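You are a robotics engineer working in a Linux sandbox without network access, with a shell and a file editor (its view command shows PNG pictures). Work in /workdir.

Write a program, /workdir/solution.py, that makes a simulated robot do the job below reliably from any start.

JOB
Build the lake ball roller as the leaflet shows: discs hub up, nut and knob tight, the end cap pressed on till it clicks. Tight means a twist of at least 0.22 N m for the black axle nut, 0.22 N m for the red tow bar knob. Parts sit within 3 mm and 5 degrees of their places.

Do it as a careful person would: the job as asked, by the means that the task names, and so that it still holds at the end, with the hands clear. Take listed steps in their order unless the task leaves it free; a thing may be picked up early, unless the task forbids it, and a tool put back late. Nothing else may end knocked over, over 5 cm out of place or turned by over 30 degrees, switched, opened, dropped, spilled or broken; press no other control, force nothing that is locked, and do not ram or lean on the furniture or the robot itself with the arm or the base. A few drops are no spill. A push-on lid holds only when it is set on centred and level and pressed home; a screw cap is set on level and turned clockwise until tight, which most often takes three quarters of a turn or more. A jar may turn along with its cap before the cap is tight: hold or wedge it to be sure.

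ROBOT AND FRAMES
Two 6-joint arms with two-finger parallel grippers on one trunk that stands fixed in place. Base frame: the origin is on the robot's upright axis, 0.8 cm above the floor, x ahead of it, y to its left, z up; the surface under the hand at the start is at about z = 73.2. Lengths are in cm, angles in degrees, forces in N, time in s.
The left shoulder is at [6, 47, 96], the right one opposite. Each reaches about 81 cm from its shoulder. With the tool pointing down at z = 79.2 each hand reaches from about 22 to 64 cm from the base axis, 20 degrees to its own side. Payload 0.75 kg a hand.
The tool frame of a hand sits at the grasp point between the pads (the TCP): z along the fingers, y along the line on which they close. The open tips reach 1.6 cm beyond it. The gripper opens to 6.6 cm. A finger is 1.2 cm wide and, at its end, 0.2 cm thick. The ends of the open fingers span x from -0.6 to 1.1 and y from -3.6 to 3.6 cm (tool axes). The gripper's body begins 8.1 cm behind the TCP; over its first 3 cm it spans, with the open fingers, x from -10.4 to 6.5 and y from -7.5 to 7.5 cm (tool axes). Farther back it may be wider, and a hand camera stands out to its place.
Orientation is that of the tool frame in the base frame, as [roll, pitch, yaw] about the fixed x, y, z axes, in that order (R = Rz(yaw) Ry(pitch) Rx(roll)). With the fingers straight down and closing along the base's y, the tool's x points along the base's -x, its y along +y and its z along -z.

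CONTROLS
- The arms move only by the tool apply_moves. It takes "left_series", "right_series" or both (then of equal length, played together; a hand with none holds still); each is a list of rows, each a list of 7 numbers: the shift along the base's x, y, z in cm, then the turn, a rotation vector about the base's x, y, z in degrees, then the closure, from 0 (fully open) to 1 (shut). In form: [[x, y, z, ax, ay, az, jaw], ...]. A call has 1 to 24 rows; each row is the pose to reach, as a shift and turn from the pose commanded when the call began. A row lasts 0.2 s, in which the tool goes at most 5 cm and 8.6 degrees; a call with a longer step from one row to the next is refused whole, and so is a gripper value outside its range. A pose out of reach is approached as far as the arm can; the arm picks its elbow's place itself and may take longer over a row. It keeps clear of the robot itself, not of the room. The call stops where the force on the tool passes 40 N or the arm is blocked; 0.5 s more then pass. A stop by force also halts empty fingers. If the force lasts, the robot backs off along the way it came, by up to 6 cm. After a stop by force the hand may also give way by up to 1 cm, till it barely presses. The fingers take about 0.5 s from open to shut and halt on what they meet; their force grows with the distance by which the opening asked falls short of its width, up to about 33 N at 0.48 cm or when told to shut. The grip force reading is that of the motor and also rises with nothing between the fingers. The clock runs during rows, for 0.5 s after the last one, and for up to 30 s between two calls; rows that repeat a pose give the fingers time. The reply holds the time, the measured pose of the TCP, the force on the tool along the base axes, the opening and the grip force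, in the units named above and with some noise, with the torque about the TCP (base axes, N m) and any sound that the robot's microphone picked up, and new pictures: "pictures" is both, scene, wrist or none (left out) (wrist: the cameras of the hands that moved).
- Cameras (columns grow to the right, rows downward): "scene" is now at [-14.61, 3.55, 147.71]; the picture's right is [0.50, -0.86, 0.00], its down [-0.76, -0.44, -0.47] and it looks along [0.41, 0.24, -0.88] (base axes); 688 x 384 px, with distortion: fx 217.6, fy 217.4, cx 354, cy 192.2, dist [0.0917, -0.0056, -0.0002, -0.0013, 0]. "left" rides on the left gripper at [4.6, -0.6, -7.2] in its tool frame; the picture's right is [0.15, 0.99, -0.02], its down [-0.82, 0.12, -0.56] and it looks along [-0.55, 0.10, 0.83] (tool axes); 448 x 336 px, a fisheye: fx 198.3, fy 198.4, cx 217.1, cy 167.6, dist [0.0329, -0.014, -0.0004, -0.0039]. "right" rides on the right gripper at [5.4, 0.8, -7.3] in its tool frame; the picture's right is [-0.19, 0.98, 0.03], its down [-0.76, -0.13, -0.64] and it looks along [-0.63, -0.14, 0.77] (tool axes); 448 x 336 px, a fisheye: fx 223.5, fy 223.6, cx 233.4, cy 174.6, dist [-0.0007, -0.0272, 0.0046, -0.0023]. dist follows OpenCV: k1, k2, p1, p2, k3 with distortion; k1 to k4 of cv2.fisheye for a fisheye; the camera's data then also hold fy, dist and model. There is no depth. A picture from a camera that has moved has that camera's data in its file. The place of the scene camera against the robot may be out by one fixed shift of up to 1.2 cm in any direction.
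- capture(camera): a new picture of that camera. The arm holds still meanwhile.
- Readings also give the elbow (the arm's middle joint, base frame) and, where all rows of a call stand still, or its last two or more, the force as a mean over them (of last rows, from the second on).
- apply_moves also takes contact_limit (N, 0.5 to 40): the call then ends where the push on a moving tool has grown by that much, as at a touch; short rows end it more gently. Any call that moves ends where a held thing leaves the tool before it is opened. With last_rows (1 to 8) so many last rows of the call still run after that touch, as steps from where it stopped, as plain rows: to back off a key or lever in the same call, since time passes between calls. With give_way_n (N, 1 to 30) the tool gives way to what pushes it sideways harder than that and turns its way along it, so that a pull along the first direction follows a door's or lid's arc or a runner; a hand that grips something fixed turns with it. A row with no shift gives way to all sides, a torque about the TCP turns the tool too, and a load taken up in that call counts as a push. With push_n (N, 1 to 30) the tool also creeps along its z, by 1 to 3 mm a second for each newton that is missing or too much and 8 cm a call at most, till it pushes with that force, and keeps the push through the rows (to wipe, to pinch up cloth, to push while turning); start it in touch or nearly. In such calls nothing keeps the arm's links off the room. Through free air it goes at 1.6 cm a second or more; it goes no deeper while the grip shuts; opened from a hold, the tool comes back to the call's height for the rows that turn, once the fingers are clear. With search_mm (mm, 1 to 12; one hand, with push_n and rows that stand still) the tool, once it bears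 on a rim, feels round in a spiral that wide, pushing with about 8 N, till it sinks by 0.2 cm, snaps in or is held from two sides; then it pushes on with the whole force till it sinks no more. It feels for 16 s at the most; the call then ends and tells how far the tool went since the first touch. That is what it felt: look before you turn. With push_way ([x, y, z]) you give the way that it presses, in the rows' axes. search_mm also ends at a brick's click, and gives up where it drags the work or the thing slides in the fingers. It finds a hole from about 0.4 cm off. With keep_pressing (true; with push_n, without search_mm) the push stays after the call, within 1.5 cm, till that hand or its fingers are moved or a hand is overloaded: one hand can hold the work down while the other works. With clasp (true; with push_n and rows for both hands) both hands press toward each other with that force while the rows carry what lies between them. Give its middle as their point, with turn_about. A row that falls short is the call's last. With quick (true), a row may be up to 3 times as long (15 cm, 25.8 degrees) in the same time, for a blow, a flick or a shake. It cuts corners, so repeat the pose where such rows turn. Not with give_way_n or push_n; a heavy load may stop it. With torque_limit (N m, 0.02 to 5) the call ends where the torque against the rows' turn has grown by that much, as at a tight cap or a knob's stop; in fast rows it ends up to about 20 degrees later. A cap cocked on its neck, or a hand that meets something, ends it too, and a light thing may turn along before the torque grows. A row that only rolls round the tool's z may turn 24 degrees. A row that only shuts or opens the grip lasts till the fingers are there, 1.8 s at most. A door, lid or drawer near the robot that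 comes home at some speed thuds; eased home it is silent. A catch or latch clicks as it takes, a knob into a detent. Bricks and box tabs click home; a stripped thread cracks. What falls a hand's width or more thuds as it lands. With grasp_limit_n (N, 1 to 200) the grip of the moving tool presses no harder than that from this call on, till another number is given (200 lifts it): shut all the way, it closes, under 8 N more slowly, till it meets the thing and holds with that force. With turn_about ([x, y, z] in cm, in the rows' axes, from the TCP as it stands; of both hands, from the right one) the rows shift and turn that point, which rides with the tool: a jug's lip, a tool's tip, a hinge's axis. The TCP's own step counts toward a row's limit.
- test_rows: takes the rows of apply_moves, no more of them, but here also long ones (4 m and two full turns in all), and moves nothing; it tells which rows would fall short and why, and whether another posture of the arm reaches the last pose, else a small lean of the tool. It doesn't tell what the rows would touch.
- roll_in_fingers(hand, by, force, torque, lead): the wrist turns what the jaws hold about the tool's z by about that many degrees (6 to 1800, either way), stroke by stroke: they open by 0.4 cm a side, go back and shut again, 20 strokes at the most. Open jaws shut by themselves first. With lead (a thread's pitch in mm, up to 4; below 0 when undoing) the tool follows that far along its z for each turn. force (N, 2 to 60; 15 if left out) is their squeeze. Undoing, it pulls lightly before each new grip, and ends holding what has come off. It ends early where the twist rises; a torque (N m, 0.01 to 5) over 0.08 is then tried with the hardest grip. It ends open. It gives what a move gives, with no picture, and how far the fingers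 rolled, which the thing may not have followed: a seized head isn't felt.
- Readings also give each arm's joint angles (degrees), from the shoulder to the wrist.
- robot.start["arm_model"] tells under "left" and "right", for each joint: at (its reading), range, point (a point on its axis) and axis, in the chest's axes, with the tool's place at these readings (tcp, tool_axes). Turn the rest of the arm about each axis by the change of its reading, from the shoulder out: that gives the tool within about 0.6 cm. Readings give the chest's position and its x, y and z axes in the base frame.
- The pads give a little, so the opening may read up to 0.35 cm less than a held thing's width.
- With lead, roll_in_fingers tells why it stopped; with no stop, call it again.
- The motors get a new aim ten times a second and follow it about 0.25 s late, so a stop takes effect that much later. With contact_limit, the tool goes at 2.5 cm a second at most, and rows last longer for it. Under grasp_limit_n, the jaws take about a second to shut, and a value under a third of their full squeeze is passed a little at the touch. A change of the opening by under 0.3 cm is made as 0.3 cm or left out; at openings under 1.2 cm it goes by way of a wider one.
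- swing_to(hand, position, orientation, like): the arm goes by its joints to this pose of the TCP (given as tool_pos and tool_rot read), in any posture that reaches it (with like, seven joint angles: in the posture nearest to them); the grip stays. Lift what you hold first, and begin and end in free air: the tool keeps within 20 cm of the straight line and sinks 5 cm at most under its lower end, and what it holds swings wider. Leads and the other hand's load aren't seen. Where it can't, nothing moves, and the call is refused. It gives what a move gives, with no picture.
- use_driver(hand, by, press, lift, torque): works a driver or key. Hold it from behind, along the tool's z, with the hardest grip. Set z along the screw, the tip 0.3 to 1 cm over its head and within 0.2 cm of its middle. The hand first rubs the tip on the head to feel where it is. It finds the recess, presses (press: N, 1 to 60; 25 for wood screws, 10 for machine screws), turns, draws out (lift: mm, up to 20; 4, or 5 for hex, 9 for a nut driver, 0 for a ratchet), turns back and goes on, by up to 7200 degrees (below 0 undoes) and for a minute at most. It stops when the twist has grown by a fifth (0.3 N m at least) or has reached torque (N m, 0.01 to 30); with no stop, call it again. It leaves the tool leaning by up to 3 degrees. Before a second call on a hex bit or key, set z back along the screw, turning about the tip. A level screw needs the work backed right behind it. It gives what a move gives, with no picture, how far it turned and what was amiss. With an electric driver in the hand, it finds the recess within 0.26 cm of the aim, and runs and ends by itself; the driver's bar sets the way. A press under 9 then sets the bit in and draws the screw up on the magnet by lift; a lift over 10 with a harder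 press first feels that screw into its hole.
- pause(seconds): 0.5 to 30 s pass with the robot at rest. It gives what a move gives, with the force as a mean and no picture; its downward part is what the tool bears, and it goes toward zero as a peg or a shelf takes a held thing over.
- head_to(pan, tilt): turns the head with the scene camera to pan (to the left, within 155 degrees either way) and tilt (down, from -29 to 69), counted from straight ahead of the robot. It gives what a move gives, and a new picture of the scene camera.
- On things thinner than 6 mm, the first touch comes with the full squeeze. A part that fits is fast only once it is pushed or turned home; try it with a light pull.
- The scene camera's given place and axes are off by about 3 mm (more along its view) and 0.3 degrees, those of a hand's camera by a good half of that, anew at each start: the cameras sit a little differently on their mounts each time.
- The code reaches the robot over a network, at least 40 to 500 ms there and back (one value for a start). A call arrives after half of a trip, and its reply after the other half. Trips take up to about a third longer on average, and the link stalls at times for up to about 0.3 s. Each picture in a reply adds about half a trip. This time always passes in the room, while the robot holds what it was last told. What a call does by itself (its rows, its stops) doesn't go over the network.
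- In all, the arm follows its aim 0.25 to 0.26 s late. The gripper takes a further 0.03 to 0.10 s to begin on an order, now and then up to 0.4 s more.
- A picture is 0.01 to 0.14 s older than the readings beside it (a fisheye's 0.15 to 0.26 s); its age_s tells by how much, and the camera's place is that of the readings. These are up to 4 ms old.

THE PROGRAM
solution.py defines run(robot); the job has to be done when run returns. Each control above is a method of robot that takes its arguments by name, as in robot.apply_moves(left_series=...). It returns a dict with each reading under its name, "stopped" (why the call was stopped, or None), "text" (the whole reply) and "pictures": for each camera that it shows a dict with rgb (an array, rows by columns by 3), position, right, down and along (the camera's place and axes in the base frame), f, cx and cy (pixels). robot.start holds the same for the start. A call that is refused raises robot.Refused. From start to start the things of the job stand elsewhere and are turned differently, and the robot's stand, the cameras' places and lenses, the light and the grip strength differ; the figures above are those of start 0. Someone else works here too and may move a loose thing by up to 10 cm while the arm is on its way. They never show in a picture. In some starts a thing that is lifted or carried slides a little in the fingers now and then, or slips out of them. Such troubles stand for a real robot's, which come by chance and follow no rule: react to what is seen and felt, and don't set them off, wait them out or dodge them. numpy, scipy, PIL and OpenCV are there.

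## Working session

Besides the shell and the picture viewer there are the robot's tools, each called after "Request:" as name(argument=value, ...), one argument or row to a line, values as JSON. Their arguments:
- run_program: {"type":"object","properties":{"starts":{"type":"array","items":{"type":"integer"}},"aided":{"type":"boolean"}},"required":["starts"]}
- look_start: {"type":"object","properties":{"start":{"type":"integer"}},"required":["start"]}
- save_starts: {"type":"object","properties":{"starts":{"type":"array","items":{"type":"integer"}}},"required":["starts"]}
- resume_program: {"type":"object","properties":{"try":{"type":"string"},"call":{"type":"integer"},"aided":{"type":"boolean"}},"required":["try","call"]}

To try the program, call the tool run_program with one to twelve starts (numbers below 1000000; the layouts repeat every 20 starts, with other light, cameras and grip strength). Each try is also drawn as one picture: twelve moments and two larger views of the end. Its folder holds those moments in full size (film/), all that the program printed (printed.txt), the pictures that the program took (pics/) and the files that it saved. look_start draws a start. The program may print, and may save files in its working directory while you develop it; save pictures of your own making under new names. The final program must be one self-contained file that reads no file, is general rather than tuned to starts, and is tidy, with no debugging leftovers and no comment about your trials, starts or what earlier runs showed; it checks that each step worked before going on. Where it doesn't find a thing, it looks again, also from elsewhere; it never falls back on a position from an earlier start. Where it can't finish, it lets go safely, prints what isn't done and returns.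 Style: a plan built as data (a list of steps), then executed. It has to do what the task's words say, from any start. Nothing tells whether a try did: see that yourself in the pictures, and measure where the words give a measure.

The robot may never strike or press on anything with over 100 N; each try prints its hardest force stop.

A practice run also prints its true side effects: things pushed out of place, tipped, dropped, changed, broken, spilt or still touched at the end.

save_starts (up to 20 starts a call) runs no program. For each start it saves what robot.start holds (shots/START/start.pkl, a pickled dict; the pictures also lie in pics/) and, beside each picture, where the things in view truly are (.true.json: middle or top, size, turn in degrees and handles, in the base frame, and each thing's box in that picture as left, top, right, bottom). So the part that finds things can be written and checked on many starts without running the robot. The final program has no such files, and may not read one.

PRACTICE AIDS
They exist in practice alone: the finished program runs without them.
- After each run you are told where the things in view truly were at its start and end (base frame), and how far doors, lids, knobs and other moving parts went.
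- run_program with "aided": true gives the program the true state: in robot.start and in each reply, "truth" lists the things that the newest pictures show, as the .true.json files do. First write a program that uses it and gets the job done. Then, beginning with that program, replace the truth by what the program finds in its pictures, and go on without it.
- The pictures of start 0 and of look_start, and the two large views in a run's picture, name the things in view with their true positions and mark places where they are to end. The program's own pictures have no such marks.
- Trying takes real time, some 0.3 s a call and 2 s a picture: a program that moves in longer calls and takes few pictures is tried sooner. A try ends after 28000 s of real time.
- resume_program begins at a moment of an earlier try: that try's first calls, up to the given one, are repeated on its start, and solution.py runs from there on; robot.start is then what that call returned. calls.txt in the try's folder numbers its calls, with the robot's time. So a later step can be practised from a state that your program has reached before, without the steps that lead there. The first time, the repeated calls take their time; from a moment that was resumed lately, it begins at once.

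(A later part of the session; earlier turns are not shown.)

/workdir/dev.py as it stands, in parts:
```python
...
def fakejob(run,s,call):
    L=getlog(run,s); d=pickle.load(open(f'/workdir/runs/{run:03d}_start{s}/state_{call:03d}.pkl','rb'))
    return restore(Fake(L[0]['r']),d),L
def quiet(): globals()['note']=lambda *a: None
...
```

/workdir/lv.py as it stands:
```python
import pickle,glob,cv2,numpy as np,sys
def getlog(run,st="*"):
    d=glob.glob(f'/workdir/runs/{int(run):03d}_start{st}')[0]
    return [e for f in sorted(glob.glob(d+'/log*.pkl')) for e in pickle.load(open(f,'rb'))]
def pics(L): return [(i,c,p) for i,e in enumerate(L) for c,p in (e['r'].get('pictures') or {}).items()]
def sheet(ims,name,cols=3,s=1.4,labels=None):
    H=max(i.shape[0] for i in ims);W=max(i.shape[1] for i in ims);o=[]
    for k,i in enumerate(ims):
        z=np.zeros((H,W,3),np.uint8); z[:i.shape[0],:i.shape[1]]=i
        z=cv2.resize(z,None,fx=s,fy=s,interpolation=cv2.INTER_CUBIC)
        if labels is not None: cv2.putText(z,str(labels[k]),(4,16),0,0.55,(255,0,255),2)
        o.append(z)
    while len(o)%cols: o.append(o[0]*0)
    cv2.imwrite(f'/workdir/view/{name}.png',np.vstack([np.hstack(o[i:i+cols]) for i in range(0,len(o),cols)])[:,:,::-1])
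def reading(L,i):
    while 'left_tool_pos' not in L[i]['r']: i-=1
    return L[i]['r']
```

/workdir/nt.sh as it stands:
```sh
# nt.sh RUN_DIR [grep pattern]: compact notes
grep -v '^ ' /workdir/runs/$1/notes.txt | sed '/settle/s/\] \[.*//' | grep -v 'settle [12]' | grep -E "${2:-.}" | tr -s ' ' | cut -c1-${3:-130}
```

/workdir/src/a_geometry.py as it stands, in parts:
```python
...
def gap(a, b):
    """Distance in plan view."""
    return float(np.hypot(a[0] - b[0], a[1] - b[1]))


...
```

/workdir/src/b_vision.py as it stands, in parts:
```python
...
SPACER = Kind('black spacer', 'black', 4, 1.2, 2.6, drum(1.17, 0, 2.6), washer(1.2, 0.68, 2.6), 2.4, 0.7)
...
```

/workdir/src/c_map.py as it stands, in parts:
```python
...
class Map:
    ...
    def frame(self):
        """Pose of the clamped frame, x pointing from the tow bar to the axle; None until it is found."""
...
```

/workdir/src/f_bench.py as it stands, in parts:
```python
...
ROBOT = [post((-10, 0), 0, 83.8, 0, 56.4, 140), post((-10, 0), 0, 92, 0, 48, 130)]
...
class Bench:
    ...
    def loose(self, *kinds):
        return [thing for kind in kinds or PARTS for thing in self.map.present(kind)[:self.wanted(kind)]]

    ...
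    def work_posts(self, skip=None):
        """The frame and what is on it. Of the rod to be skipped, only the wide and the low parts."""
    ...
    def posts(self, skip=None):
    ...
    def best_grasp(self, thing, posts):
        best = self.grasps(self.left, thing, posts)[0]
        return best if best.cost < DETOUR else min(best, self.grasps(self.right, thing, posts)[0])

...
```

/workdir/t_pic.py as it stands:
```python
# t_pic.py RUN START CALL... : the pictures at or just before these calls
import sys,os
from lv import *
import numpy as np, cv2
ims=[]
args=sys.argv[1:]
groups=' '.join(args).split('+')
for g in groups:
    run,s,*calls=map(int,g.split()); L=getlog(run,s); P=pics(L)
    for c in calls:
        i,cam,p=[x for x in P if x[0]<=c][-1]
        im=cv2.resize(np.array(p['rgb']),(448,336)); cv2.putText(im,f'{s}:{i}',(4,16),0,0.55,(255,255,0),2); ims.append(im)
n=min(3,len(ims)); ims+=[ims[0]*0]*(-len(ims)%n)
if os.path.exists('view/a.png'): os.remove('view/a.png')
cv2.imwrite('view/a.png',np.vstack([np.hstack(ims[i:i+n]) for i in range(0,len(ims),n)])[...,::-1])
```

```bash
cd /workdir && sh nt.sh 039_start139 'pick|put|=====' | head -40; ls runs/039_start139; ls runs | grep -E 'start(19|59|79|99|119|139)$'; sh nt.sh 033_start119 'pick|put|=====' | head -40
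```

```text
0 ===== survey
24 ===== make room
24 pick left orange disc [62.69 26.2 ] [ 29.61 282. 35. 2.39 0. 0. 0. ]
38 put [39. 48.5 73.33] [38.81 48.47 73.43] [ 29.52 188.6 3.18]
40 ===== thread white bush (axle)
42 pick left white bush [38.88 -9.07] [ 29.91 264. 35. 2.57 0. 0. 0. ]
66 ===== thread orange disc (axle)
66 pick left orange disc [38.81 48.47] [ 15.42 116.06 35. 2.91 0. 0. 0. ]
90 ===== thread black spacer (axle)
90 pick left black spacer [46.25 2.21] [ 16.87 354. 35. 2.66 0. 0. 0. ]
107 ===== thread green disc (axle)
107 pick left green disc [52.59 41.39] [ 14.6 420. 35. 2.84 0. 0. 0. ]
130 ===== thread black spacer (axle)
130 pick left black spacer [36.11 0.06] [ 23.92 222. 35. 3.29 0. 0. 0. ]
149 ===== thread green disc (axle)
149 pick left green disc [56.29 61.3 ] [ 16.87 432. 35. 5.49 0. 0. 0. ]
171 ===== thread black spacer (axle)
173 pick right black spacer [ 46.02 -25.38] [152.08 444. 35. 5.79 0. 0. 0. ]
181 put [37.5 2. 73.37] [37.68 2.3 73.41] [181.64 124.99 2.84]
185 pick left black spacer [37.68 2.3 ] [ 31.29 233.09 35. 2.72 0. 0. 0. ]
210 ===== thread green disc (axle)
210 pick left green disc [37.24 64.63] [ 17.9 114. 35. 5.49 0. 0. 0. ]
236 ===== thread black spacer (axle)
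284 pick right grey sleeve [ 63.52 -19.03] [271.04 324. 48. 0.98 0. 0. 0. ]
296 put [37.5 -1. 73.41] [37.66 -0.99 73.48] [179.65 135.27 2.65]
300 pick right black spacer [ 66.76 -22.44] [374.01 168.37 -58. 0.87 12. 90. 0. ]
calls.txt
film
film.png
log00.pkl
log01.pkl
log02.pkl
log03.pkl
notes.txt
pics
printed.txt
solution.py
state_000.pkl
state_024.pkl
state_040.pkl
state_066.pkl
state_090.pkl
state_107.pkl
state_130.pkl
state_149.pkl
state_171.pkl
state_210.pkl
state_236.pkl
022_start59
023_start59
033_start119
039_start139
0 ===== survey
23 ===== make room
23 pick left orange disc [62.67 26.14] [ 28.64 282. 35. 2.42 0. 0. 0. ]
35 put [39. 48.5 73.66] [39.16 48.59 73.73] [ 29.8 194.6 3.11]
37 pick left black spacer [66.32 11.17] [372.46 114. -58. 0.77 0. 0. 0. ]
45 put [63. 45.5 73.66] [63.12 45.76 73.71] [ 53.71 148.49 2. ]
47 ===== thread white bush (axle)
49 pick left white bush [38.7 -9.08] [ 27.99 270. 35. 2.7 0. 0. 0. ]
69 ===== thread orange disc (axle)
69 pick left orange disc [39.16 48.59] [ 15.01 116.53 35. 3.11 0. 0. 0. ]
85 ===== thread black spacer (axle)
85 pick left black spacer [46.09 2.18] [ 17.05 354. 35. 2.61 0. 0. 0. ]
100 ===== thread green disc (axle)
100 pick left green disc [52.5 41.36] [ 14.46 420. 35. 2.85 0. 0. 0. ]
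116 ===== thread black spacer (axle)
116 pick left black spacer [35.97 0.08] [ 22.94 222. 35. 3.28 0. 0. 0. ]
135 ===== thread green disc (axle)
135 pick left green disc [56.23 61.27] [ 16.77 432. 35. 5.49 0. 0. 0. ]
150 ===== thread black spacer (axle)
150 pick left black spacer [63.05 45.74] [ 22.99 311.17 35. 5.79 0. 0. 0. ]
173 ===== thread green disc (axle)
173 pick left green disc [37.18 64.62] [ 17.92 114. 35. 5.49 0. 0. 0. ]
189 ===== thread black spacer (axle)
191 pick right black spacer [ 45.78 -25.3 ] [152.11 444. 35. 5.79 0. 0. 0. ]
198 put [37.5 2. 73.64] [37.55 2.08 73.64] [181.21 124.99 2.84]
202 pick left black spacer [37.55 2.08] [ 31.48 232.54 35. 2.7 0. 0. 0. ]
221 ===== thread orange disc (axle)
221 pick left orange disc [37.01 33.6 ] [ 17.36 198. 35. 3.31 0. 0. 0. ]
239 ===== thread white bush (axle)
241 pick right white bush [ 60.79 -31.3 ] [154.4 420. 35. 4.29 0. 0. 0. ]
248 put [37.5 2. 73.62] [37.63 2.01 73.57] [184.93 124.99 2.51]
252 pick left white bush [37.63 2.01] [ 33.48 226.6 35. 2.51 0. 0. 0. ]
272 ===== thread grey sleeve (tow bar)
276 pick right grey sleeve [ 63.27 -19.04] [264.24 324. 48. 1.03 0. 0. 0. ]
287 put [37.5 -1. 73.58] [37.65 -1.02 73.5 ] [179.14 135.27 2.67]
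291 pick left grey sleeve [37.65 -1.02] [ 29.72 -98.55 35. 6.34 0. 0. 0. ]
307 ===== thread yellow bobbin (tow bar)
310 pick right yellow bobbin [ 46.61 -16.26] [169.42 144. 35. 2. 0. 0. 0. ]
317 put [37.5 -1. 73.57] [37.65 -0.76 73.57] [180.2 129.27 2.63]
321 pick left yellow bobbin [37.65 -0.76] [ 36.43 230.97 35. 2.49 0. 0. 0. ]
```

```bash
cd /workdir && cat src/c_map.py src/d_plan.py
```

```text
# ---------------------------------------------------------------------------------------------
# The map: where things stand, adjusted together with the errors of the arms and cameras
# ---------------------------------------------------------------------------------------------

@dataclass(eq=False)
class Thing:
    """A thing on the table, as all pictures together show it."""
    kind: Kind
    place: np.ndarray           # x and y of its foot
    yaw: float
    rest: float                 # height of its foot over the table
    there: bool = True
    credit: float = 0.0         # summed quality of its sightings
    misses: int = 0
    nearest: float = 1e3        # distance of the closest sighting


class Map:
    """The pictures of the table and the things found in them."""

    SCENE_SPREAD = np.array([0.7, 0.7, 0.7, 0.3, 0.3, 0.3])
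    VIEW_SPREAD = np.array([0.07, 0.07, 0.07, 0.15, 0.15, 0.15])
    TABLE = 74.0

    def __init__(self, arms):
        self.arms, self.views, self.things = arms, [], []
        self.table, self.scene_error = self.TABLE, np.zeros(6)

    def pose(self, thing):
        return pose_of([*thing.place, self.table + thing.rest], rot_z(thing.yaw))

    def middle(self, thing):
        return carry(self.pose(thing), thing.kind.middle)

    def place_view(self, view):
        if view.arm:
            view.pose = view.arm.true_pose(view.q, view.torque) @ view.mount
        else:
            shift, turn = self.scene_error[:3], rot(self.scene_error[3:])
            view.pose = pose_of(view.given[:3, 3] + shift, turn @ view.given[:3, :3])

    def present(self, kind):
        """The things of a kind that are believed to be on the table, fallen or not, the surest first."""
        things = [t for t in self.things if t.there and t.kind.name == kind.name]
        return sorted(things, key=lambda t: t.misses - t.credit)

    def move(self, thing, pose):
        """Notes that a thing is known to stand elsewhere now."""
        thing.there = False
        self.things.append(Thing(thing.kind, pose[:2, 3], heading(pose[:, 0]), thing.rest, credit=3, nearest=16))

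    def add(self, view, kinds, work):
        """Takes a picture into the map, but for what is seen within the blocks of the work."""
        self.place_view(view)
        view.sort_colours(self.table)
        settled = sum(v.arm is view.arm and len(v.sightings) > 3 for v in self.views) >= 3
        self.views.append(view)
        if view.arm and not settled:
            self.anchor(view)
        expected = [(t.kind, self.pose(t)) for t in self.things if t.there and self.faces(view, t)]
        sightings = [s for s in view.find(kinds, self.table, expected) if not self.on_frame(s.kind, s.pose[:2, 3])]
        if work:
            sightings = [s for s in sightings
                         if distances(np.linspace(carry(s.pose, s.kind.middle), view.eye, 60), work).min() > 0]
        shown = self.match(view, sightings, 1.2 if settled else 2.0, True)
        for thing, sighting in shown.items():
            thing.credit, thing.misses = thing.credit + sighting.quality, 0
            distance = np.linalg.norm(self.middle(thing) - view.eye)
            if distance < 1.2 * thing.nearest:
                thing.kind, thing.yaw, thing.nearest = sighting.kind, heading(sighting.pose[:, 0]), distance
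        self.adjust()
        self.weed(view, shown)
        self.views[-1] = view.without_pixels()

    def weed(self, view, shown):
        """Strikes off things in whose place the pictures show bare wood, the frame or something else."""
        for thing in [t for t in self.things if t.there and t not in shown]:
            thing.credit -= sum(s.quality for other, s in shown.items() if gap(other.place, thing.place) < 1.3)
            if self.faces(view, thing) and self.shows_bare(view, thing):
                thing.misses += 1
                thing.there = thing.misses < min(2, thing.credit)
        for thing in self.things:
            thing.there = thing.there and not self.on_frame(thing.kind, thing.place) and not self.doubles(thing)

    def doubles(self, thing):
        """Whether a surer thing stands in the same place."""
        return any(t.there and t.credit > thing.credit and gap(t.place, thing.place) < 1.3 for t in self.things)

    def anchor(self, view):
        """Ties a picture from a barely known arm to the things that cannot be mistaken."""
        for kinds, gate in (((ORANGE, GREEN, KNOB, BOBBIN, BAR), 6.0), (KINDS, 2.5)):
            self.match(view, view.find(kinds, self.table), gate, False)
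            self.adjust()

    def match(self, view, sightings, gate, extend):
        shown = {}
        for sighting in sorted(sightings, key=lambda s: -s.quality):
            known = [t for t in self.present(sighting.kind) if t not in shown]
            thing = min(known, key=lambda t: gap(t.place, sighting.pose[:, 3]), default=None)
            if thing is None or gap(thing.place, sighting.pose[:, 3]) > gate:
                if not extend:
                    continue
                kind, pose = sighting.kind, sighting.pose
                thing = Thing(kind, pose[:2, 3].copy(), heading(pose[:, 0]), kind.rest)
                self.things.append(thing)
            shown[thing] = sighting
        view.sightings = [[thing, sighting.pixel, 1.0] for thing, sighting in shown.items()]
        return shown

    def shows_bare(self, view, thing):
        """Whether the picture shows plain wood where the thing should be."""
        middle = self.middle(thing)
        pixels = view.project(middle + 0.6 * (carry(self.pose(thing), thing.kind.body) - middle))
        return view.inside(pixels).all() and view.sample(view.wood, pixels).mean() > 0.85

    def faces(self, view, thing):
        middle = self.middle(thing)
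        return gap(middle, view.eye) < 1.5 * (view.eye[2] - self.table) and view.inside(view.project(middle))

    def frame(self):
        """Pose of the clamped frame, x pointing from the tow bar to the axle; None until it is found."""
        clamps = self.present(CLAMP)
        pairs = [(a, b) for a, b in product(clamps, clamps)
                 if a.place[1] > b.place[1] and abs(gap(a.place, b.place) - CLAMP_SPAN) < 1.2]
        if not pairs:
            return None
        a, b = max(pairs, key=lambda pair: min(t.credit for t in pair))
        return pose_of([*(a.place + b.place) / 2, self.table], rot_z(heading(a.place - b.place)))

    def on_frame(self, kind, place):
        frame = self.frame()
        if frame is None or kind is CLAMP:
            return False
        along, across = (place - frame[:2, 3]) @ frame[:2, :2]
        return abs(along) < CLAMP_SPAN / 2 + 2 and abs(across) < 1.8

    def adjust(self, rounds=3):
        """Bundle adjustment of the arms' errors, the scene camera, the table's height and the things' places."""
        size = len(Arm.SPREAD)
        first = {arm: i * size for i, arm in enumerate(self.arms)}
        scene = len(self.arms) * size
        table = scene + 6
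        column = {thing: table + 1 + 2 * i for i, thing in enumerate(self.things)}
        places = np.zeros(2 * len(column))
        stiffness = np.r_[np.tile(Arm.SPREAD, len(self.arms)), self.SCENE_SPREAD, 1.0, places + 50] ** -2.0
        for _ in range(rounds):
            state = np.hstack([*(arm.error for arm in self.arms), self.scene_error, self.table - self.TABLE, places])
            normal, pull, terms = np.diag(stiffness), -stiffness * state, []
            for view in self.views:
                if not view.sightings:
                    continue
                points = np.array([self.middle(thing) for thing, _, _ in view.sightings])
                pixels = view.project(points)
                miss = (np.array([pixel for _, pixel, _ in view.sightings]) - pixels).ravel()
                slopes = np.stack([view.project(points + 1e-3 * way) - pixels for way in np.eye(3)], 2) * 1e3
                arms = points - (view.tool[:3, 3] if view.arm else view.eye)
                by_pose = np.concatenate([-slopes, np.cross(slopes, arms[:, None]) * DEG], 2).reshape(-1, 6)
                rows = np.zeros((len(miss), len(state)))
                if view.arm:
                    rows[:, first[view.arm]:first[view.arm] + size] = by_pose @ view.sensitivity
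                else:
                    rows[:, scene:table] = by_pose
                rows[:, table] = slopes[:, :, 2].ravel()
                for i, (thing, _, _) in enumerate(view.sightings):
                    rows[2 * i:2 * i + 2, column[thing]:column[thing] + 2] = slopes[i, :, :2]
                blur = 0.3 ** 2 + (0.04 * np.linalg.norm(slopes, axis=(1, 2))) ** 2
                noise = np.repeat(blur / [weight for _, _, weight in view.sightings], 2)
                trust = np.linalg.inv(np.diag(noise) + by_pose * self.VIEW_SPREAD ** 2 @ by_pose.T)
                normal += rows.T @ trust @ rows
                pull += rows.T @ trust @ miss
                terms.append((view, rows, trust, miss, noise, blur))
            change = np.linalg.solve(normal, pull)
            for arm in self.arms:
                arm.error += change[first[arm]:first[arm] + size]
            self.scene_error += change[scene:table]
            self.table += change[table]
            for thing, at in column.items():
                thing.place = thing.place + change[at:at + 2]
            for view in self.views:
                self.place_view(view)
            for view, rows, trust, miss, noise, blur in terms:
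                left = (noise * (trust @ (miss - rows @ change))).reshape(-1, 2)
                for entry, error in zip(view.sightings, (left ** 2).sum(1) / blur):
                    entry[2] = 1 / (1 + error / 5)


# ---------------------------------------------------------------------------------------------
# Keeping clear: the hand and arm as points, the room as upright blocks
# ---------------------------------------------------------------------------------------------

def lattice(xs, ys, zs, step=1.6):
    axes = [np.linspace(a, b, 1 + int(np.ceil((b - a) / step))) for a, b in (xs, ys, zs)]
    points = np.stack(np.meshgrid(*axes), -1).reshape(-1, 3)
    return points[np.any((points == points.min(0)) | (points == points.max(0)), axis=1)]


EFFORT = np.array([0.9, 0.9, 0.65, 0.35, 0.4, 0.25])     # cm that a degree of each joint moves the hand
FINGER_TIP = np.array([-0.1, 0, 1.6])
HAND_BODY = np.vstack([lattice((-3.3, 3.6), (-7.7, 7.7), (-10.2, -7.7)),       # rail
                       lattice((-11.5, -3.3), (-2.6, 2.6), (-14, -9.6)),       # bracket
                       lattice((3.6, 7.2), (-2.8, 2.8), (-10.5, -7.2))])       # camera


def hand_points(width):
    """The hand's surface in its tool frame, fingers first."""
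    sections = [(z, *(np.interp(-z, [-1.6, 4.8, 7.7], v) for v in ([-0.1, -2.7, -3.3], [1, 3.2, 3.6], [0.2, 2.8, 3.2])))
                for z in (1.6, 0.6, -0.5, -1.8, -3.2, -4.8, -6.3)]
    fingers = [(x, side * (width / 2 + y), z) for z, back, front, thick in sections for side in (-1, 1)
               for x in (back, (back + front) / 2, front) for y in (0, thick)]
    return np.vstack([fingers, HAND_BODY])


def post(place, radius, top, yaw=0.0, length=0.0, width=0.0):
    """An upright block with rounded corners."""
    return [place[0], place[1], np.cos(yaw * DEG), np.sin(yaw * DEG), length / 2, width / 2, radius, top]


def distances(points, posts):
    """Distance of each point from each block."""
    x, y, cos, sin, length, width, radius, top = np.asarray(posts).T
    dx, dy = points[:, :1] - x, points[:, 1:2] - y
    along, across = abs(dx * cos + dy * sin) - length, abs(dy * cos - dx * sin) - width
    flat = np.where((along > 0) & (across > 0), np.hypot(along, across), np.maximum(along, across)) - radius
    above = points[:, 2:] - top
    return np.where((flat > 0) & (above > 0), np.hypot(flat, above), np.maximum(flat, above))


class Space:
    """The room as one arm finds it, with its fingers at some width and perhaps a load in them."""

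    LINKS = np.r_[[4.5] * 8, 3.8, [2.6] * 4, 3.5, 4.3, 4.3, [3.7] * 6]      # radii from the upper arm to the hand

    def __init__(self, arm, posts, table, width, load=()):
        self.arm, self.posts, self.table = arm, np.array(posts), table
        self.points = np.vstack([hand_points(width), np.reshape(load, (-1, 3))])
        self.may_touch = np.r_[:24, len(self.points) - len(load):len(self.points)]

    def rooms(self, q, reaching=False):
        """Room left to the table and to each block. When reaching, the fingertips may be at the table."""
        tool = self.arm.true_pose(q)
        elbow, wrist = self.arm.chain(q + self.arm.error[:6])[:2]
        links = np.vstack([np.linspace((self.arm.shoulder + elbow) / 2, elbow, 6), np.linspace(elbow, wrist, 12),
                           carry(tool, np.outer([-19, -17, -15, -13], UP))])
        points = carry(tool, self.points)
        heights = points[:, 2] - self.table
        if reaching:
            heights = np.delete(heights, self.may_touch) * 3
        of_hand, of_arm = distances(points, self.posts), distances(links, self.posts) - self.LINKS[:, None]
        return np.r_[heights.min(), np.minimum(of_hand.min(0), of_arm.min(0))]

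    def clearance(self, q, reaching=False):
        return self.rooms(q, reaching).min()

    def passable(self, a, b, least):
        share, length = 0.0, effort(a, b) + 1e-6
        while share < 1:
            q = a + (b - a) * share
            rooms = self.rooms(q)
            if np.any(rooms < least(q)):
                return False
            share += max(0.7 * rooms.min(), 0.6) / length
        return True

    def escape(self, q):
        """Postures that lead from that of q toward more room."""
        def tightness(posture):
            return np.exp(-self.rooms(posture)).sum()

        steps = np.vstack([np.eye(6), -np.eye(6)]) / EFFORT
        for _ in range(16):
            allowed = [p for p in q + steps if np.all((p > Arm.LOW - 3) & (p < Arm.HIGH + 1))]
            better = min(allowed, key=tightness, default=q)
            if not 0.04 < tightness(better) < tightness(q):
                return
            yield (q := better)

    def detours(self, q):
        """Postures with the wrist drawn up and in from that of q."""
        wrist, tool = self.arm.chain(q)[1:3]
        out = wrist - self.arm.shoulder
        reach = np.hypot(*out[:2])
        for height in {max(wrist[2], z) for z in (wrist[2] + 6, wrist[2] + 14, 122, 130, 138)}:
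            for radius in {reach, max(reach - 7, 22), max(reach - 15, 22), 26}:
                yield self.arm.read_joints(shifted(tool, [*out[:2] * (radius / reach - 1), height - wrist[2]]))

    def route(self, start, goal):
        """Corners of a short way between two postures that keeps clear; None if there is none."""
        ends = [(q, self.rooms(q) - 0.2) for q in (start, goal)]
        nodes, chance = [start, goal, *self.detours(start), *self.detours(goal)], np.random.default_rng(0)
        for freer in filter(None, (list(self.escape(q)) for q, rooms in ends if rooms.min() < 1)):
            nodes += [*freer, *self.detours(freer[-1])]
        for margin, growth, extra in ((2.5, 0.08, 0), (2.0, 0.05, 80), (1.2, 0.02, 160)):
            def least(q):
                return np.minimum(*(rooms + growth * effort(q, end) for end, rooms in ends)).clip(max=margin)

            spread = chance.uniform(2, 22, (extra, 1)) / EFFORT
            nodes += list(np.resize([start, goal], (extra, 6)) + spread * chance.normal(0, 0.5, (extra, 6)))
            usable = nodes[:2] + [q for q in nodes[2:]
                                  if np.all((q > Arm.LOW) & (q < Arm.HIGH)) and np.all(self.rooms(q) >= least(q))]
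            way = self.shortest(np.array(usable), least)
            if way:
                return way
        return None

    def shortest(self, nodes, least):
        """The cheapest chain of clear, straight moves from the first posture to the second."""
        cost, clear = np.linalg.norm((nodes[:, None] - nodes) * EFFORT, axis=2) + 4, set()
        while True:
            length, before = dijkstra(cost, indices=0, return_predecessors=True)
            if np.isinf(length[1]):
                return None
            way = [1]
            while way[0]:
                way.insert(0, before[way[0]])
            moves = list(zip(way, way[1:]))
            for a, b in moves[-1:] + moves[:-1]:
                if (a, b) not in clear and not self.passable(nodes[a], nodes[b], least):
                    cost[a, b] = cost[b, a] = np.inf
                    break
                clear.add((a, b))
            else:
                return list(nodes[way])


def effort(a, b):
    """About how far the hand's points go from one posture to another."""
    return float(np.linalg.norm((a - b) * EFFORT))
```

```bash
cd /workdir && cat > tmp_a.py <<'E'
from dev import *
import dev
quiet()
for run,s,c in ((39,139,40),(33,119,37)):
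    try: job,L=fakejob(run,s,c)
    except Exception as e:
        job,L=fakejob(run,s,23)
    print(run,s,'frame',job.frame[:2,3],job.map.table)
    for w in job.walls: print('  wall',np.array([w[0]-w[4]-w[6],w[1]-w[5],w[1]+w[5]]))
    for t in job.map.things:
        if t.there: print('  ',t.kind.name,t.kind.tilt,t.place,round(t.credit,1))
    t=min(job.loose(SPACER),key=lambda t:gap(t.place,[66,11]))
    g=job.best_grasp(t,job.posts(t)); print(g.cost,g.azimuth,g.lean,g.room,g.hand and g.hand.name)
    g=job.best_grasp(t,ROBOT+job.work_posts()); print(g.cost,g.azimuth,g.lean,g.room,g.hand and g.hand.name)
    g=job.best_grasp(t,ROBOT+job.work_posts()+job.walls); print(g.cost,g.azimuth,g.lean,g.room,g.hand and g.hand.name)
    g=job.best_grasp(t,ROBOT); print(g.cost,g.azimuth,g.lean,g.room,g.hand and g.hand.name)
E
OMP_NUM_THREADS=1 python3 tmp_a.py; python3 t_pic.py 39 139 4 5 6 7 8 9
```

```text
39 139 frame [54.98 19.74] 73.33202935345412
  wall [100.48   3.24  24.24]
  wall [73.48 24.24 74.24]
  wall [89.48 74.24 81.24]
  wall [96.48 81.24 85.24]
  wall [ 63.48  85.24 123.24]
   white bush 0.0 [38.88 -9.07] 7.3
   green disc 0.0 [37.22 64.57] 7.3
   green disc 0.0 [52.58 41.36] 7.6
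   green disc 0.0 [56.25 61.26] 5.9
   white bush 0.0 [ 61.15 -31.35] 4.5
   orange disc 0.0 [37.17 33.6 ] 7.8
   black spacer 0.0 [ 46.01 -25.38] 7.1
   black axle nut 0.0 [47.93 -4.65] 8.3
   side bar 0.0 [35.82 18.95] 8.2
   black spacer 0.0 [66.46 11.22] 7.3
   black spacer 0.0 [46.25  2.2 ] 8.9
   black spacer 0.0 [36.11  0.07] 6.6
   red tow bar knob 0.0 [ 41.33 -15.65] 9.0
   clamp 0.0 [55.72  8.14] 5.6
   clamp 0.0 [54.2  31.32] 6.1
   yellow bobbin 0.0 [ 46.86 -16.29] 5.9
   grey sleeve 0.0 [ 63.68 -19.04] 3.4
   grey sleeve 0.0 [ 65.   -22.01] 3.1
   blue end cap 0.0 [42.98 14.32] 5.7
   orange disc 0.0 [38.81 48.47] 3
inf 0.0 0.0 0.0 None
inf 0.0 0.0 0.0 None
inf 0.0 0.0 0.0 None
60.80422148336892 342.0 35 3.592931612356022 left
33 119 frame [54.9  19.68] 73.5640698575013
  wall [100.4    3.18  24.18]
  wall [73.4  24.18 69.18]
  wall [79.4  69.18 71.18]
  wall [83.4  71.18 74.18]
  wall [88.4  74.18 76.18]
  wall [92.4  76.18 78.18]
  wall [95.4  78.18 85.18]
  wall [ 63.4   85.18 123.18]
   white bush 0.0 [38.76 -9.11] 8.4
   green disc 0.0 [52.56 41.36] 7.7
   green disc 0.0 [37.22 64.64] 7.8
   green disc 0.0 [56.28 61.3 ] 6.8
   side bar 0.0 [35.74 18.93] 8.4
   white bush 0.0 [ 60.97 -31.41] 5.5
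   orange disc 0.0 [37.09 33.6 ] 7.4
   red tow bar knob 0.0 [ 41.21 -15.67] 8.8
   black axle nut 0.0 [47.81 -4.68] 6.7
   black spacer 0.0 [ 45.87 -25.4 ] 7.2
   black spacer 0.0 [66.43 11.17] 6.7
   black spacer 0.0 [36.03  0.04] 7.9
   black spacer 0.0 [46.15  2.14] 7.4
   yellow bobbin 0.0 [ 46.68 -16.31] 7.2
   orange disc 0.0 [62.67 26.14] 6.1
   clamp 0.0 [55.63  8.07] 5.3
   clamp 0.0 [54.17 31.29] 6.1
   grey sleeve 0.0 [ 63.41 -19.09] 3.2
   grey sleeve 0.0 [ 64.87 -22.01] 2.8
   blue end cap 0.0 [42.91 14.28] 6.3
   white bush 0.0 [75.42 25.57] 0.3
366.4433250454043 114.0 -58 0.8053950569109816 left
354.995774288863 114.0 -58 0.8603939503085245 left
354.995774288863 114.0 -58 0.8603939503085245 left
58.48349467062509 342.0 35 3.6097331578809673 left
```

View /workdir/runs/039_start139/film.png

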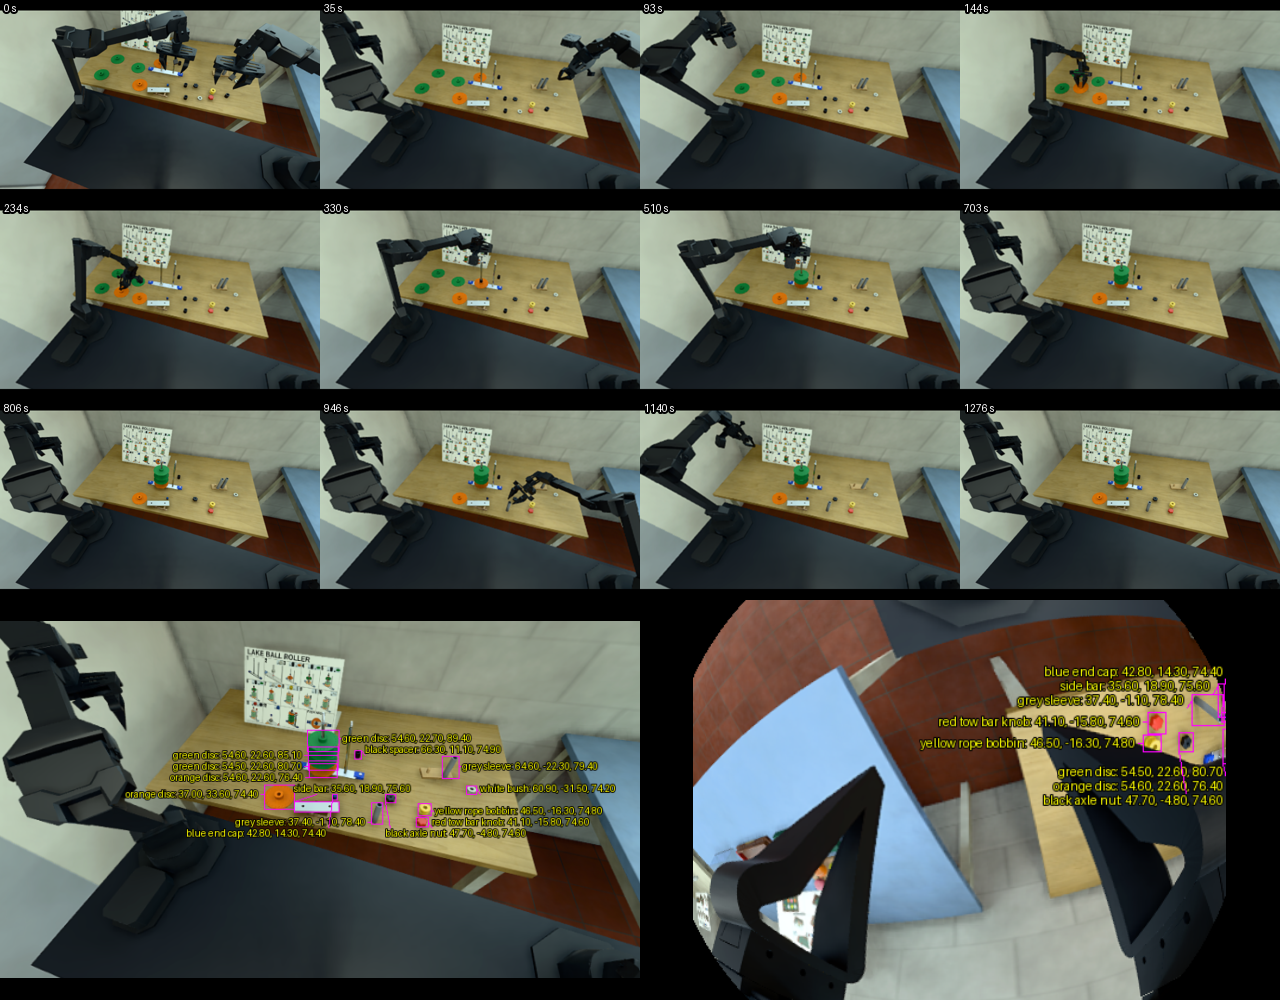

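```bash
cd /workdir && cat src/a_geometry.py | sed -n 75,180p; cat src/e_hand.py
```

```text
    return vectors / (np.linalg.norm(vectors, axis=-1, keepdims=True) + 1e-12)


def wrap(angle, period=360):
    return (angle + period / 2) % period - period / 2


def heading(vector):
    return np.arctan2(vector[1], vector[0]) / DEG


def gap(a, b):
    """Distance in plan view."""
    return float(np.hypot(a[0] - b[0], a[1] - b[1]))


def leaning(azimuth, lean):
    """Tool axes with the fingers leaning from straight down toward an azimuth, camera on top."""
    return rot_z(azimuth) @ rot_y(180 - lean) @ rot_z(180)


def ring(radius, z, count=36):
    angles = np.arange(count) * 2 * np.pi / count
    return np.c_[radius * np.cos(angles), radius * np.sin(angles), np.full(count, float(z))]


def block(length, width, *heights):
    return np.array([[x * length / 2, y * width / 2, z] for z in heights for x in (-1, 1) for y in (-1, 1)])


class Arm:
    """Kinematics of one arm, as its motors read it and as the cameras show it to be."""

    UPPER, FORE, TOOL, KINK = 30.594, 30.0, 20.0, 11.2
    LOW = np.array([-170, -95, 26, -168, 14, -170])
    HIGH = np.array([170, 69, 165, 168, 122, 170])
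    # Spread of the unknown errors: joint offsets, sag per N m, tool shift and turn, base shift and turn.
    SPREAD = np.r_[[1.2] * 6, 0.4, 0.5, 1.0, 1.0, [0.35] * 3, 1.5, 1.5, 3.0, [0.5] * 3, [0.3] * 3]

    def __init__(self, name, shoulder):
        self.name, self.shoulder = name, np.asarray(shoulder, float)
        self.sense = -np.sign(self.shoulder[1])
        self.error = np.zeros(len(self.SPREAD))

    def chain(self, q):
        """Elbow, wrist, tool pose and joint axes at the joint angles q."""
        base = rot_z(self.sense * q[0])
        fore = base @ rot_y(q[1] + q[2])
        roll = fore @ rot_z(self.sense * q[3])
        tool = roll @ rot_y(q[4]) @ rot_z(self.sense * q[5])
        elbow = self.shoulder + base @ rot_y(q[1] + self.KINK)[:, 2] * self.UPPER
        wrist = elbow + fore[:, 2] * self.FORE
        axes = np.array([self.sense * UP, base[:, 1], base[:, 1], self.sense * fore[:, 2], roll[:, 1],
                         self.sense * tool[:, 2]])
        return elbow, wrist, pose_of(wrist + tool[:, 2] * self.TOOL, tool), axes

    def read_pose(self, q):
        return self.chain(q)[2]

    def read_joints(self, pose):
        """Joint angles that read as this pose; the arm is stretched where it is out of reach."""
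        way = pose[:3, 3] - pose[:3, 2] * self.TOOL - self.shoulder
        bend = np.arccos(np.clip((way @ way - self.UPPER ** 2 - self.FORE ** 2) / (2 * self.UPPER * self.FORE), -1, 1))
        upper = np.arctan2(np.hypot(*way[:2]), way[2]) \
            - np.arctan2(self.FORE * np.sin(bend), self.UPPER + self.FORE * np.cos(bend))
        m = (rot_z(heading(way)) @ rot_y((upper + bend) / DEG)).T @ pose[:3, :3]
        return np.array([self.sense * heading(way), upper / DEG - self.KINK, bend / DEG + self.KINK,
                         self.sense * heading(m[:, 2]), np.arccos(np.clip(m[2, 2], -1, 1)) / DEG,
                         self.sense * heading([-m[2, 0], m[2, 1]])])

    def levers(self, q):
        """Jacobian of the tool (cm and degrees a degree) and the weight's torque on each joint (N m)."""
        elbow, wrist, tool, axes = self.chain(q)
        joints = np.array([self.shoulder, self.shoulder, elbow, wrist, wrist, wrist])
        masses = np.array([(self.shoulder + elbow) / 2, (elbow + wrist) / 2, wrist + tool[:3, :3] @ [-0.8, 0, 7]])
        borne = np.array([[.8, .8, .9], [.8, .8, .9], [0, .8, .9], [0, 0, .9], [0, 0, .9], [0, 0, .9]])
        arms = borne @ masses - borne.sum(1)[:, None] * joints
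        torque = 0.0981 * (arms[:, 0] * axes[:, 1] - arms[:, 1] * axes[:, 0])
        return np.vstack([np.cross(axes, tool[:3, 3] - joints).T * DEG, axes.T]), torque

    def true_pose(self, q, torque=None):
        e = self.error
        torque = self.levers(q)[1] if torque is None else torque
        tool = self.read_pose(q + e[:6] + np.r_[0, e[6:10], 0] * torque) @ pose_of(e[10:13], rot(e[13:16]))
        turn = rot(e[19:])
        return pose_of(self.shoulder + e[16:19] - turn @ self.shoulder, turn) @ tool

    def sensitivity(self, q):
        """How the true pose shifts and turns with each of the errors."""
        jacobian, torque = self.levers(q)
        tool, none, eye = self.read_pose(q), np.zeros((3, 3)), np.eye(3)
        swing = np.cross(eye, tool[:3, 3] - self.shoulder).T * DEG
        return np.hstack([jacobian, (jacobian * torque)[:, 1:5],
                          np.block([[tool[:3, :3], none, eye, swing], [none, tool[:3, :3], none, eye]])])

    def joints(self, pose, spare=0.0):
        """Joint readings at which the tool truly has this pose, or None where it cannot."""
        aim = pose
        for _ in range(3):
            q = self.read_joints(aim)
            if q[2] < self.KINK + 1:
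                return None
            aim = aim @ np.linalg.inv(self.true_pose(q)) @ pose
        q = self.read_joints(aim)
        return q if np.all((q > self.LOW + spare) & (q < self.HIGH - spare)) else None


# ---------------------------------------------------------------------------------------------
# Moving a hand
# ---------------------------------------------------------------------------------------------

class Trouble(Exception):
    """A step did not work."""


class Hand:
    """Drives one arm. Its joints trail their command by friction, which is learnt and made up for."""

    OPEN = 6.6
    TRAIL = np.array([0.16, 0.8, 0.5, 0.18, 0.25, 0.22])
    DROOP = np.array([0.0, 0.3, 0.4, 0.0, 0.0, 0.0])
    DROOP_PER_NM = np.array([0.0, 0.1, 0.0, 0.0, 0.0, 0.0])

    def __init__(self, robot, name):
        self.robot, self.name = robot, name
        self.arm = Arm(name, np.add(robot.start['chest position'], robot.start['arm_model'][name]['point'][1]))
        self.jaw, self.load, self.heard = 0.0, None, ''
        self.lost = None        # kind of the part that has just slipped out
        self.way_out = None     # pose to go straight back to from a tight place
        self.way = np.ones(6)   # sense in which each joint went last
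        self.learnt = {1: np.zeros(6), -1: np.zeros(6)}
        self.read(robot.start)
        self.aim = self.arm.read_pose(self.q)

    def read(self, reply):
        self.reply = reply
        self.heard += str(reply.get('heard') or '')
        axes = Rotation.from_euler('xyz', reply[self.name + '_tool_rot'], degrees=True).as_matrix()
        self.q = self.arm.read_joints(pose_of(reply[self.name + '_tool_pos'], axes))
        self.width = reply[self.name + '_width']

    @property
    def pose(self):
        return self.arm.true_pose(self.q)

    @property
    def azimuth(self):
        return heading(self.pose[:, 1]) + 90

    @property
    def twist(self):
        """Torque against a clockwise turn about the vertical: the mean of two ways to read it."""
        moment, along = np.array(self.reply[self.name + '_moment']), self.pose[:3, 2]
        return (moment[2] + moment @ along / along[2]) / 2

    @property
    def clicked(self):
        return 'click' in self.heard or 'snap' in self.heard

    @property
    def lag(self):
        return wrap(self.q - self.arm.read_joints(self.aim))

    def usual_lag(self, q, way):
        learnt = np.where(way > 0, self.learnt[1], self.learnt[-1])
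        return self.DROOP + self.DROOP_PER_NM * self.arm.levers(q)[1] - way * self.TRAIL + learnt

    def send(self, aims, picture=False, **options):
        """Plays commanded poses, one a row. Returns why it stopped early, or None."""
        poses = [self.aim]
        for aim in aims:
            last = poses[-1]
            shift, turn = motion(last, aim)
            parts = 1 + int(max(np.linalg.norm(shift) / 4.9, np.linalg.norm(turn) / 8.4))
            poses += [blend(last, aim, (part + 1) / parts) for part in range(parts)]
        poses = poses[1:]
        while poses:
            count = 1
            while count < min(24, len(poses)) and np.linalg.norm(motion(self.aim, poses[count])[1]) < 150:
                count += 1
            batch, poses = poses[:count], poses[count:]
            rows = [np.hstack([*motion(self.aim, pose), self.jaw]).tolist() for pose in batch]
            extra = {'pictures': 'wrist'} if picture and not poses else {}
            self.read(self.robot.apply_moves(**{self.name + '_series': rows}, **options, **extra))
            self.aim = batch[-1]
            stopped = self.reply['stopped'] or next((line for line in self.reply if 'out of reach' in line), None)
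            if stopped:
                note('STOP', stopped)
                self.regain()
            if self.load and self.width < self.load.kind.span - 0.9:
                self.lost, self.load = self.load.kind, None
                raise Trouble(f'the {self.lost.name} slipped out of the fingers')
            if stopped:
                return stopped
        return None

    def regain(self):
        """Commands the pose that the tool has, after a call that left the command unknown."""
        q = self.q
        self.aim = self.arm.read_pose(q)
        turn = Rotation.from_matrix(self.aim[:3, :3]).as_euler('xyz', degrees=True)
        self.read(self.robot.swing_to(hand=self.name, position=self.aim[:3, 3].tolist(), orientation=turn.tolist(),
                                      like=np.insert(q, 2, 0).tolist()))

    def follow(self, postures, keep=False, learn=True, hold=1, **options):
        """Goes through joint readings, one a row. With keep, joints that go on as before keep their present lag."""
        way, mark, last = self.way.copy(), self.q.copy(), self.q
        kept, actual = np.full(6, keep), self.lag - self.usual_lag(self.q, self.way)
        run, aims = np.zeros(6), []
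        for q in postures:
            turned = (q - mark) * way < -0.12
            way[turned] *= -1
            mark = np.where(turned | ((q - mark) * way > 0), q, mark)
            run = np.where(turned, 0, run) + (q - last) * way
            kept &= ~turned
            aims.append(self.arm.read_pose(q - self.usual_lag(q, way) - kept * actual))
            last = q
        stopped = self.send(aims + aims[-1:] * hold, **options)
        self.way = way
        if learn and not stopped:
            surprise = np.clip(self.lag - self.usual_lag(self.q, way), -0.8, 0.8) * (run > 1.0)
            for sign, learnt in self.learnt.items():
                learnt += 0.4 * surprise * (way == sign)
        return stopped

    def travel(self, goal, space, **options):
        """Goes to a posture by a way that keeps clear, slower where there is little room."""
        corners = space.route(self.q, goal)
        if corners is None:
            raise Trouble(f'the {self.name} arm finds no clear way')
        postures = [self.q]
        for a, b in zip(corners, corners[1:]):
            length = effort(a, b) + 1e-6
            marks = paces(length, lambda s: np.clip(1.6 * space.clearance(a + (b - a) * s / length), 1.0, 4.5),
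                          b is corners[-1])
            postures += [a + (b - a) * s / length for s in marks]
        stopped = self.follow(postures[1:], **options)
        if stopped:
            back = postures[np.argmin([effort(q, self.q) for q in postures])::-1]
            self.follow(back[:7], learn=False)
            raise Trouble(f'the {self.name} arm was stopped on its way: {stopped}')

    def posture(self, pose):
        q = self.arm.joints(pose, -8)
        if q is None:
            raise Trouble(f'the {self.name} arm cannot reach')
        return q

    def line(self, start, end, pace):
        """Joint readings along the straight way between two true poses."""
        shift, turn = motion(start, end)
        length = max(np.linalg.norm(shift), 0.3 * np.linalg.norm(turn), 1e-6)
        return [self.posture(blend(start, end, mark / length)) for mark in paces(length, lambda s: pace, True)]

    def slide(self, end, pace=2.0, start=None, **options):
        return self.follow(self.line(self.pose if start is None else start, end, pace), keep=True, **options)

    def sink(self, end, pace, **options):
        """Goes down to a pose along the vertical through it, and stops at a hard touch."""
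        start = shifted(end, (self.pose[2, 3] - end[2, 3]) * UP)
        return self.slide(end, pace, start, learn=False, contact_limit=20, **options)

    def miss(self, pose, point):
        return carry(self.pose, point) - carry(pose, point)

    def settle(self, pose, point, tolerance, rise=1.5):
        """Brings a point of the tool to its place by a run-up from above, repeated until it is near enough."""
        goal, higher = self.posture(pose), self.posture(shifted(pose, 0.5 * UP))
        way = np.where(abs(goal - higher) > 0.03, np.sign(goal - higher), self.way)
        run_up = np.clip(goal - higher, -1, 1) * 2 * rise + way * [0.45, 0.3, 0.3, 0.7, 0.7, 0.7]
        back = self.arm.read_pose(goal - run_up - self.usual_lag(goal, -way))
        lag, offset = self.usual_lag(goal, way), np.zeros(3)
        forth = [self.arm.read_pose(goal - run_up * share - lag) for share in (0.7, 0.45, 0.25, 0.12, 0.04, 0, 0)]
        for attempt in range(4):
            stopped = self.send([shifted(aim, offset) for aim in [back, back] + forth])
            if stopped:
                raise Trouble(f'the {self.name} arm was stopped: {stopped}')
            self.way = way.copy()
            miss = self.miss(pose, point)
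            note('settle', attempt, miss, self.q - goal)
            if np.hypot(*miss[:2]) < tolerance and abs(miss[2]) < 0.1 + tolerance:
                break
            offset = np.clip(offset - miss * (0.9 if attempt == 0 else 0.6), [-0.8, -0.8, -0.4], 0.8)

    def grip(self, width, hold=3, **options):
        self.jaw = float(np.clip(1 - width / self.OPEN, 0, 1))
        return self.send([self.aim] * hold, **options)

    def release(self, width):
        self.load = None
        self.grip(width)

    def withdraw(self, **options):
        way_out, self.way_out = self.way_out, None
        if way_out is not None:
            self.slide(way_out, **options)

    def view(self):
        """The picture of the last reply, or a new one."""
        if self.name not in (self.reply.get('pictures') or {}):
            self.send([self.aim], picture=True)
        return View(self.reply['pictures'][self.name], self.arm, self.q)


def paces(length, limit, gentle_end):
    """Marks along a way, with steps no longer than limit(mark), easing in and out."""
    marks, at = [], 0.0
    while at < length:
        at += min(limit(at), 0.8 + 1.2 * at, (0.08 if gentle_end else 1.5) + 0.5 * (length - at))
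        marks.append(min(at, length))
    return np.array(marks)
```

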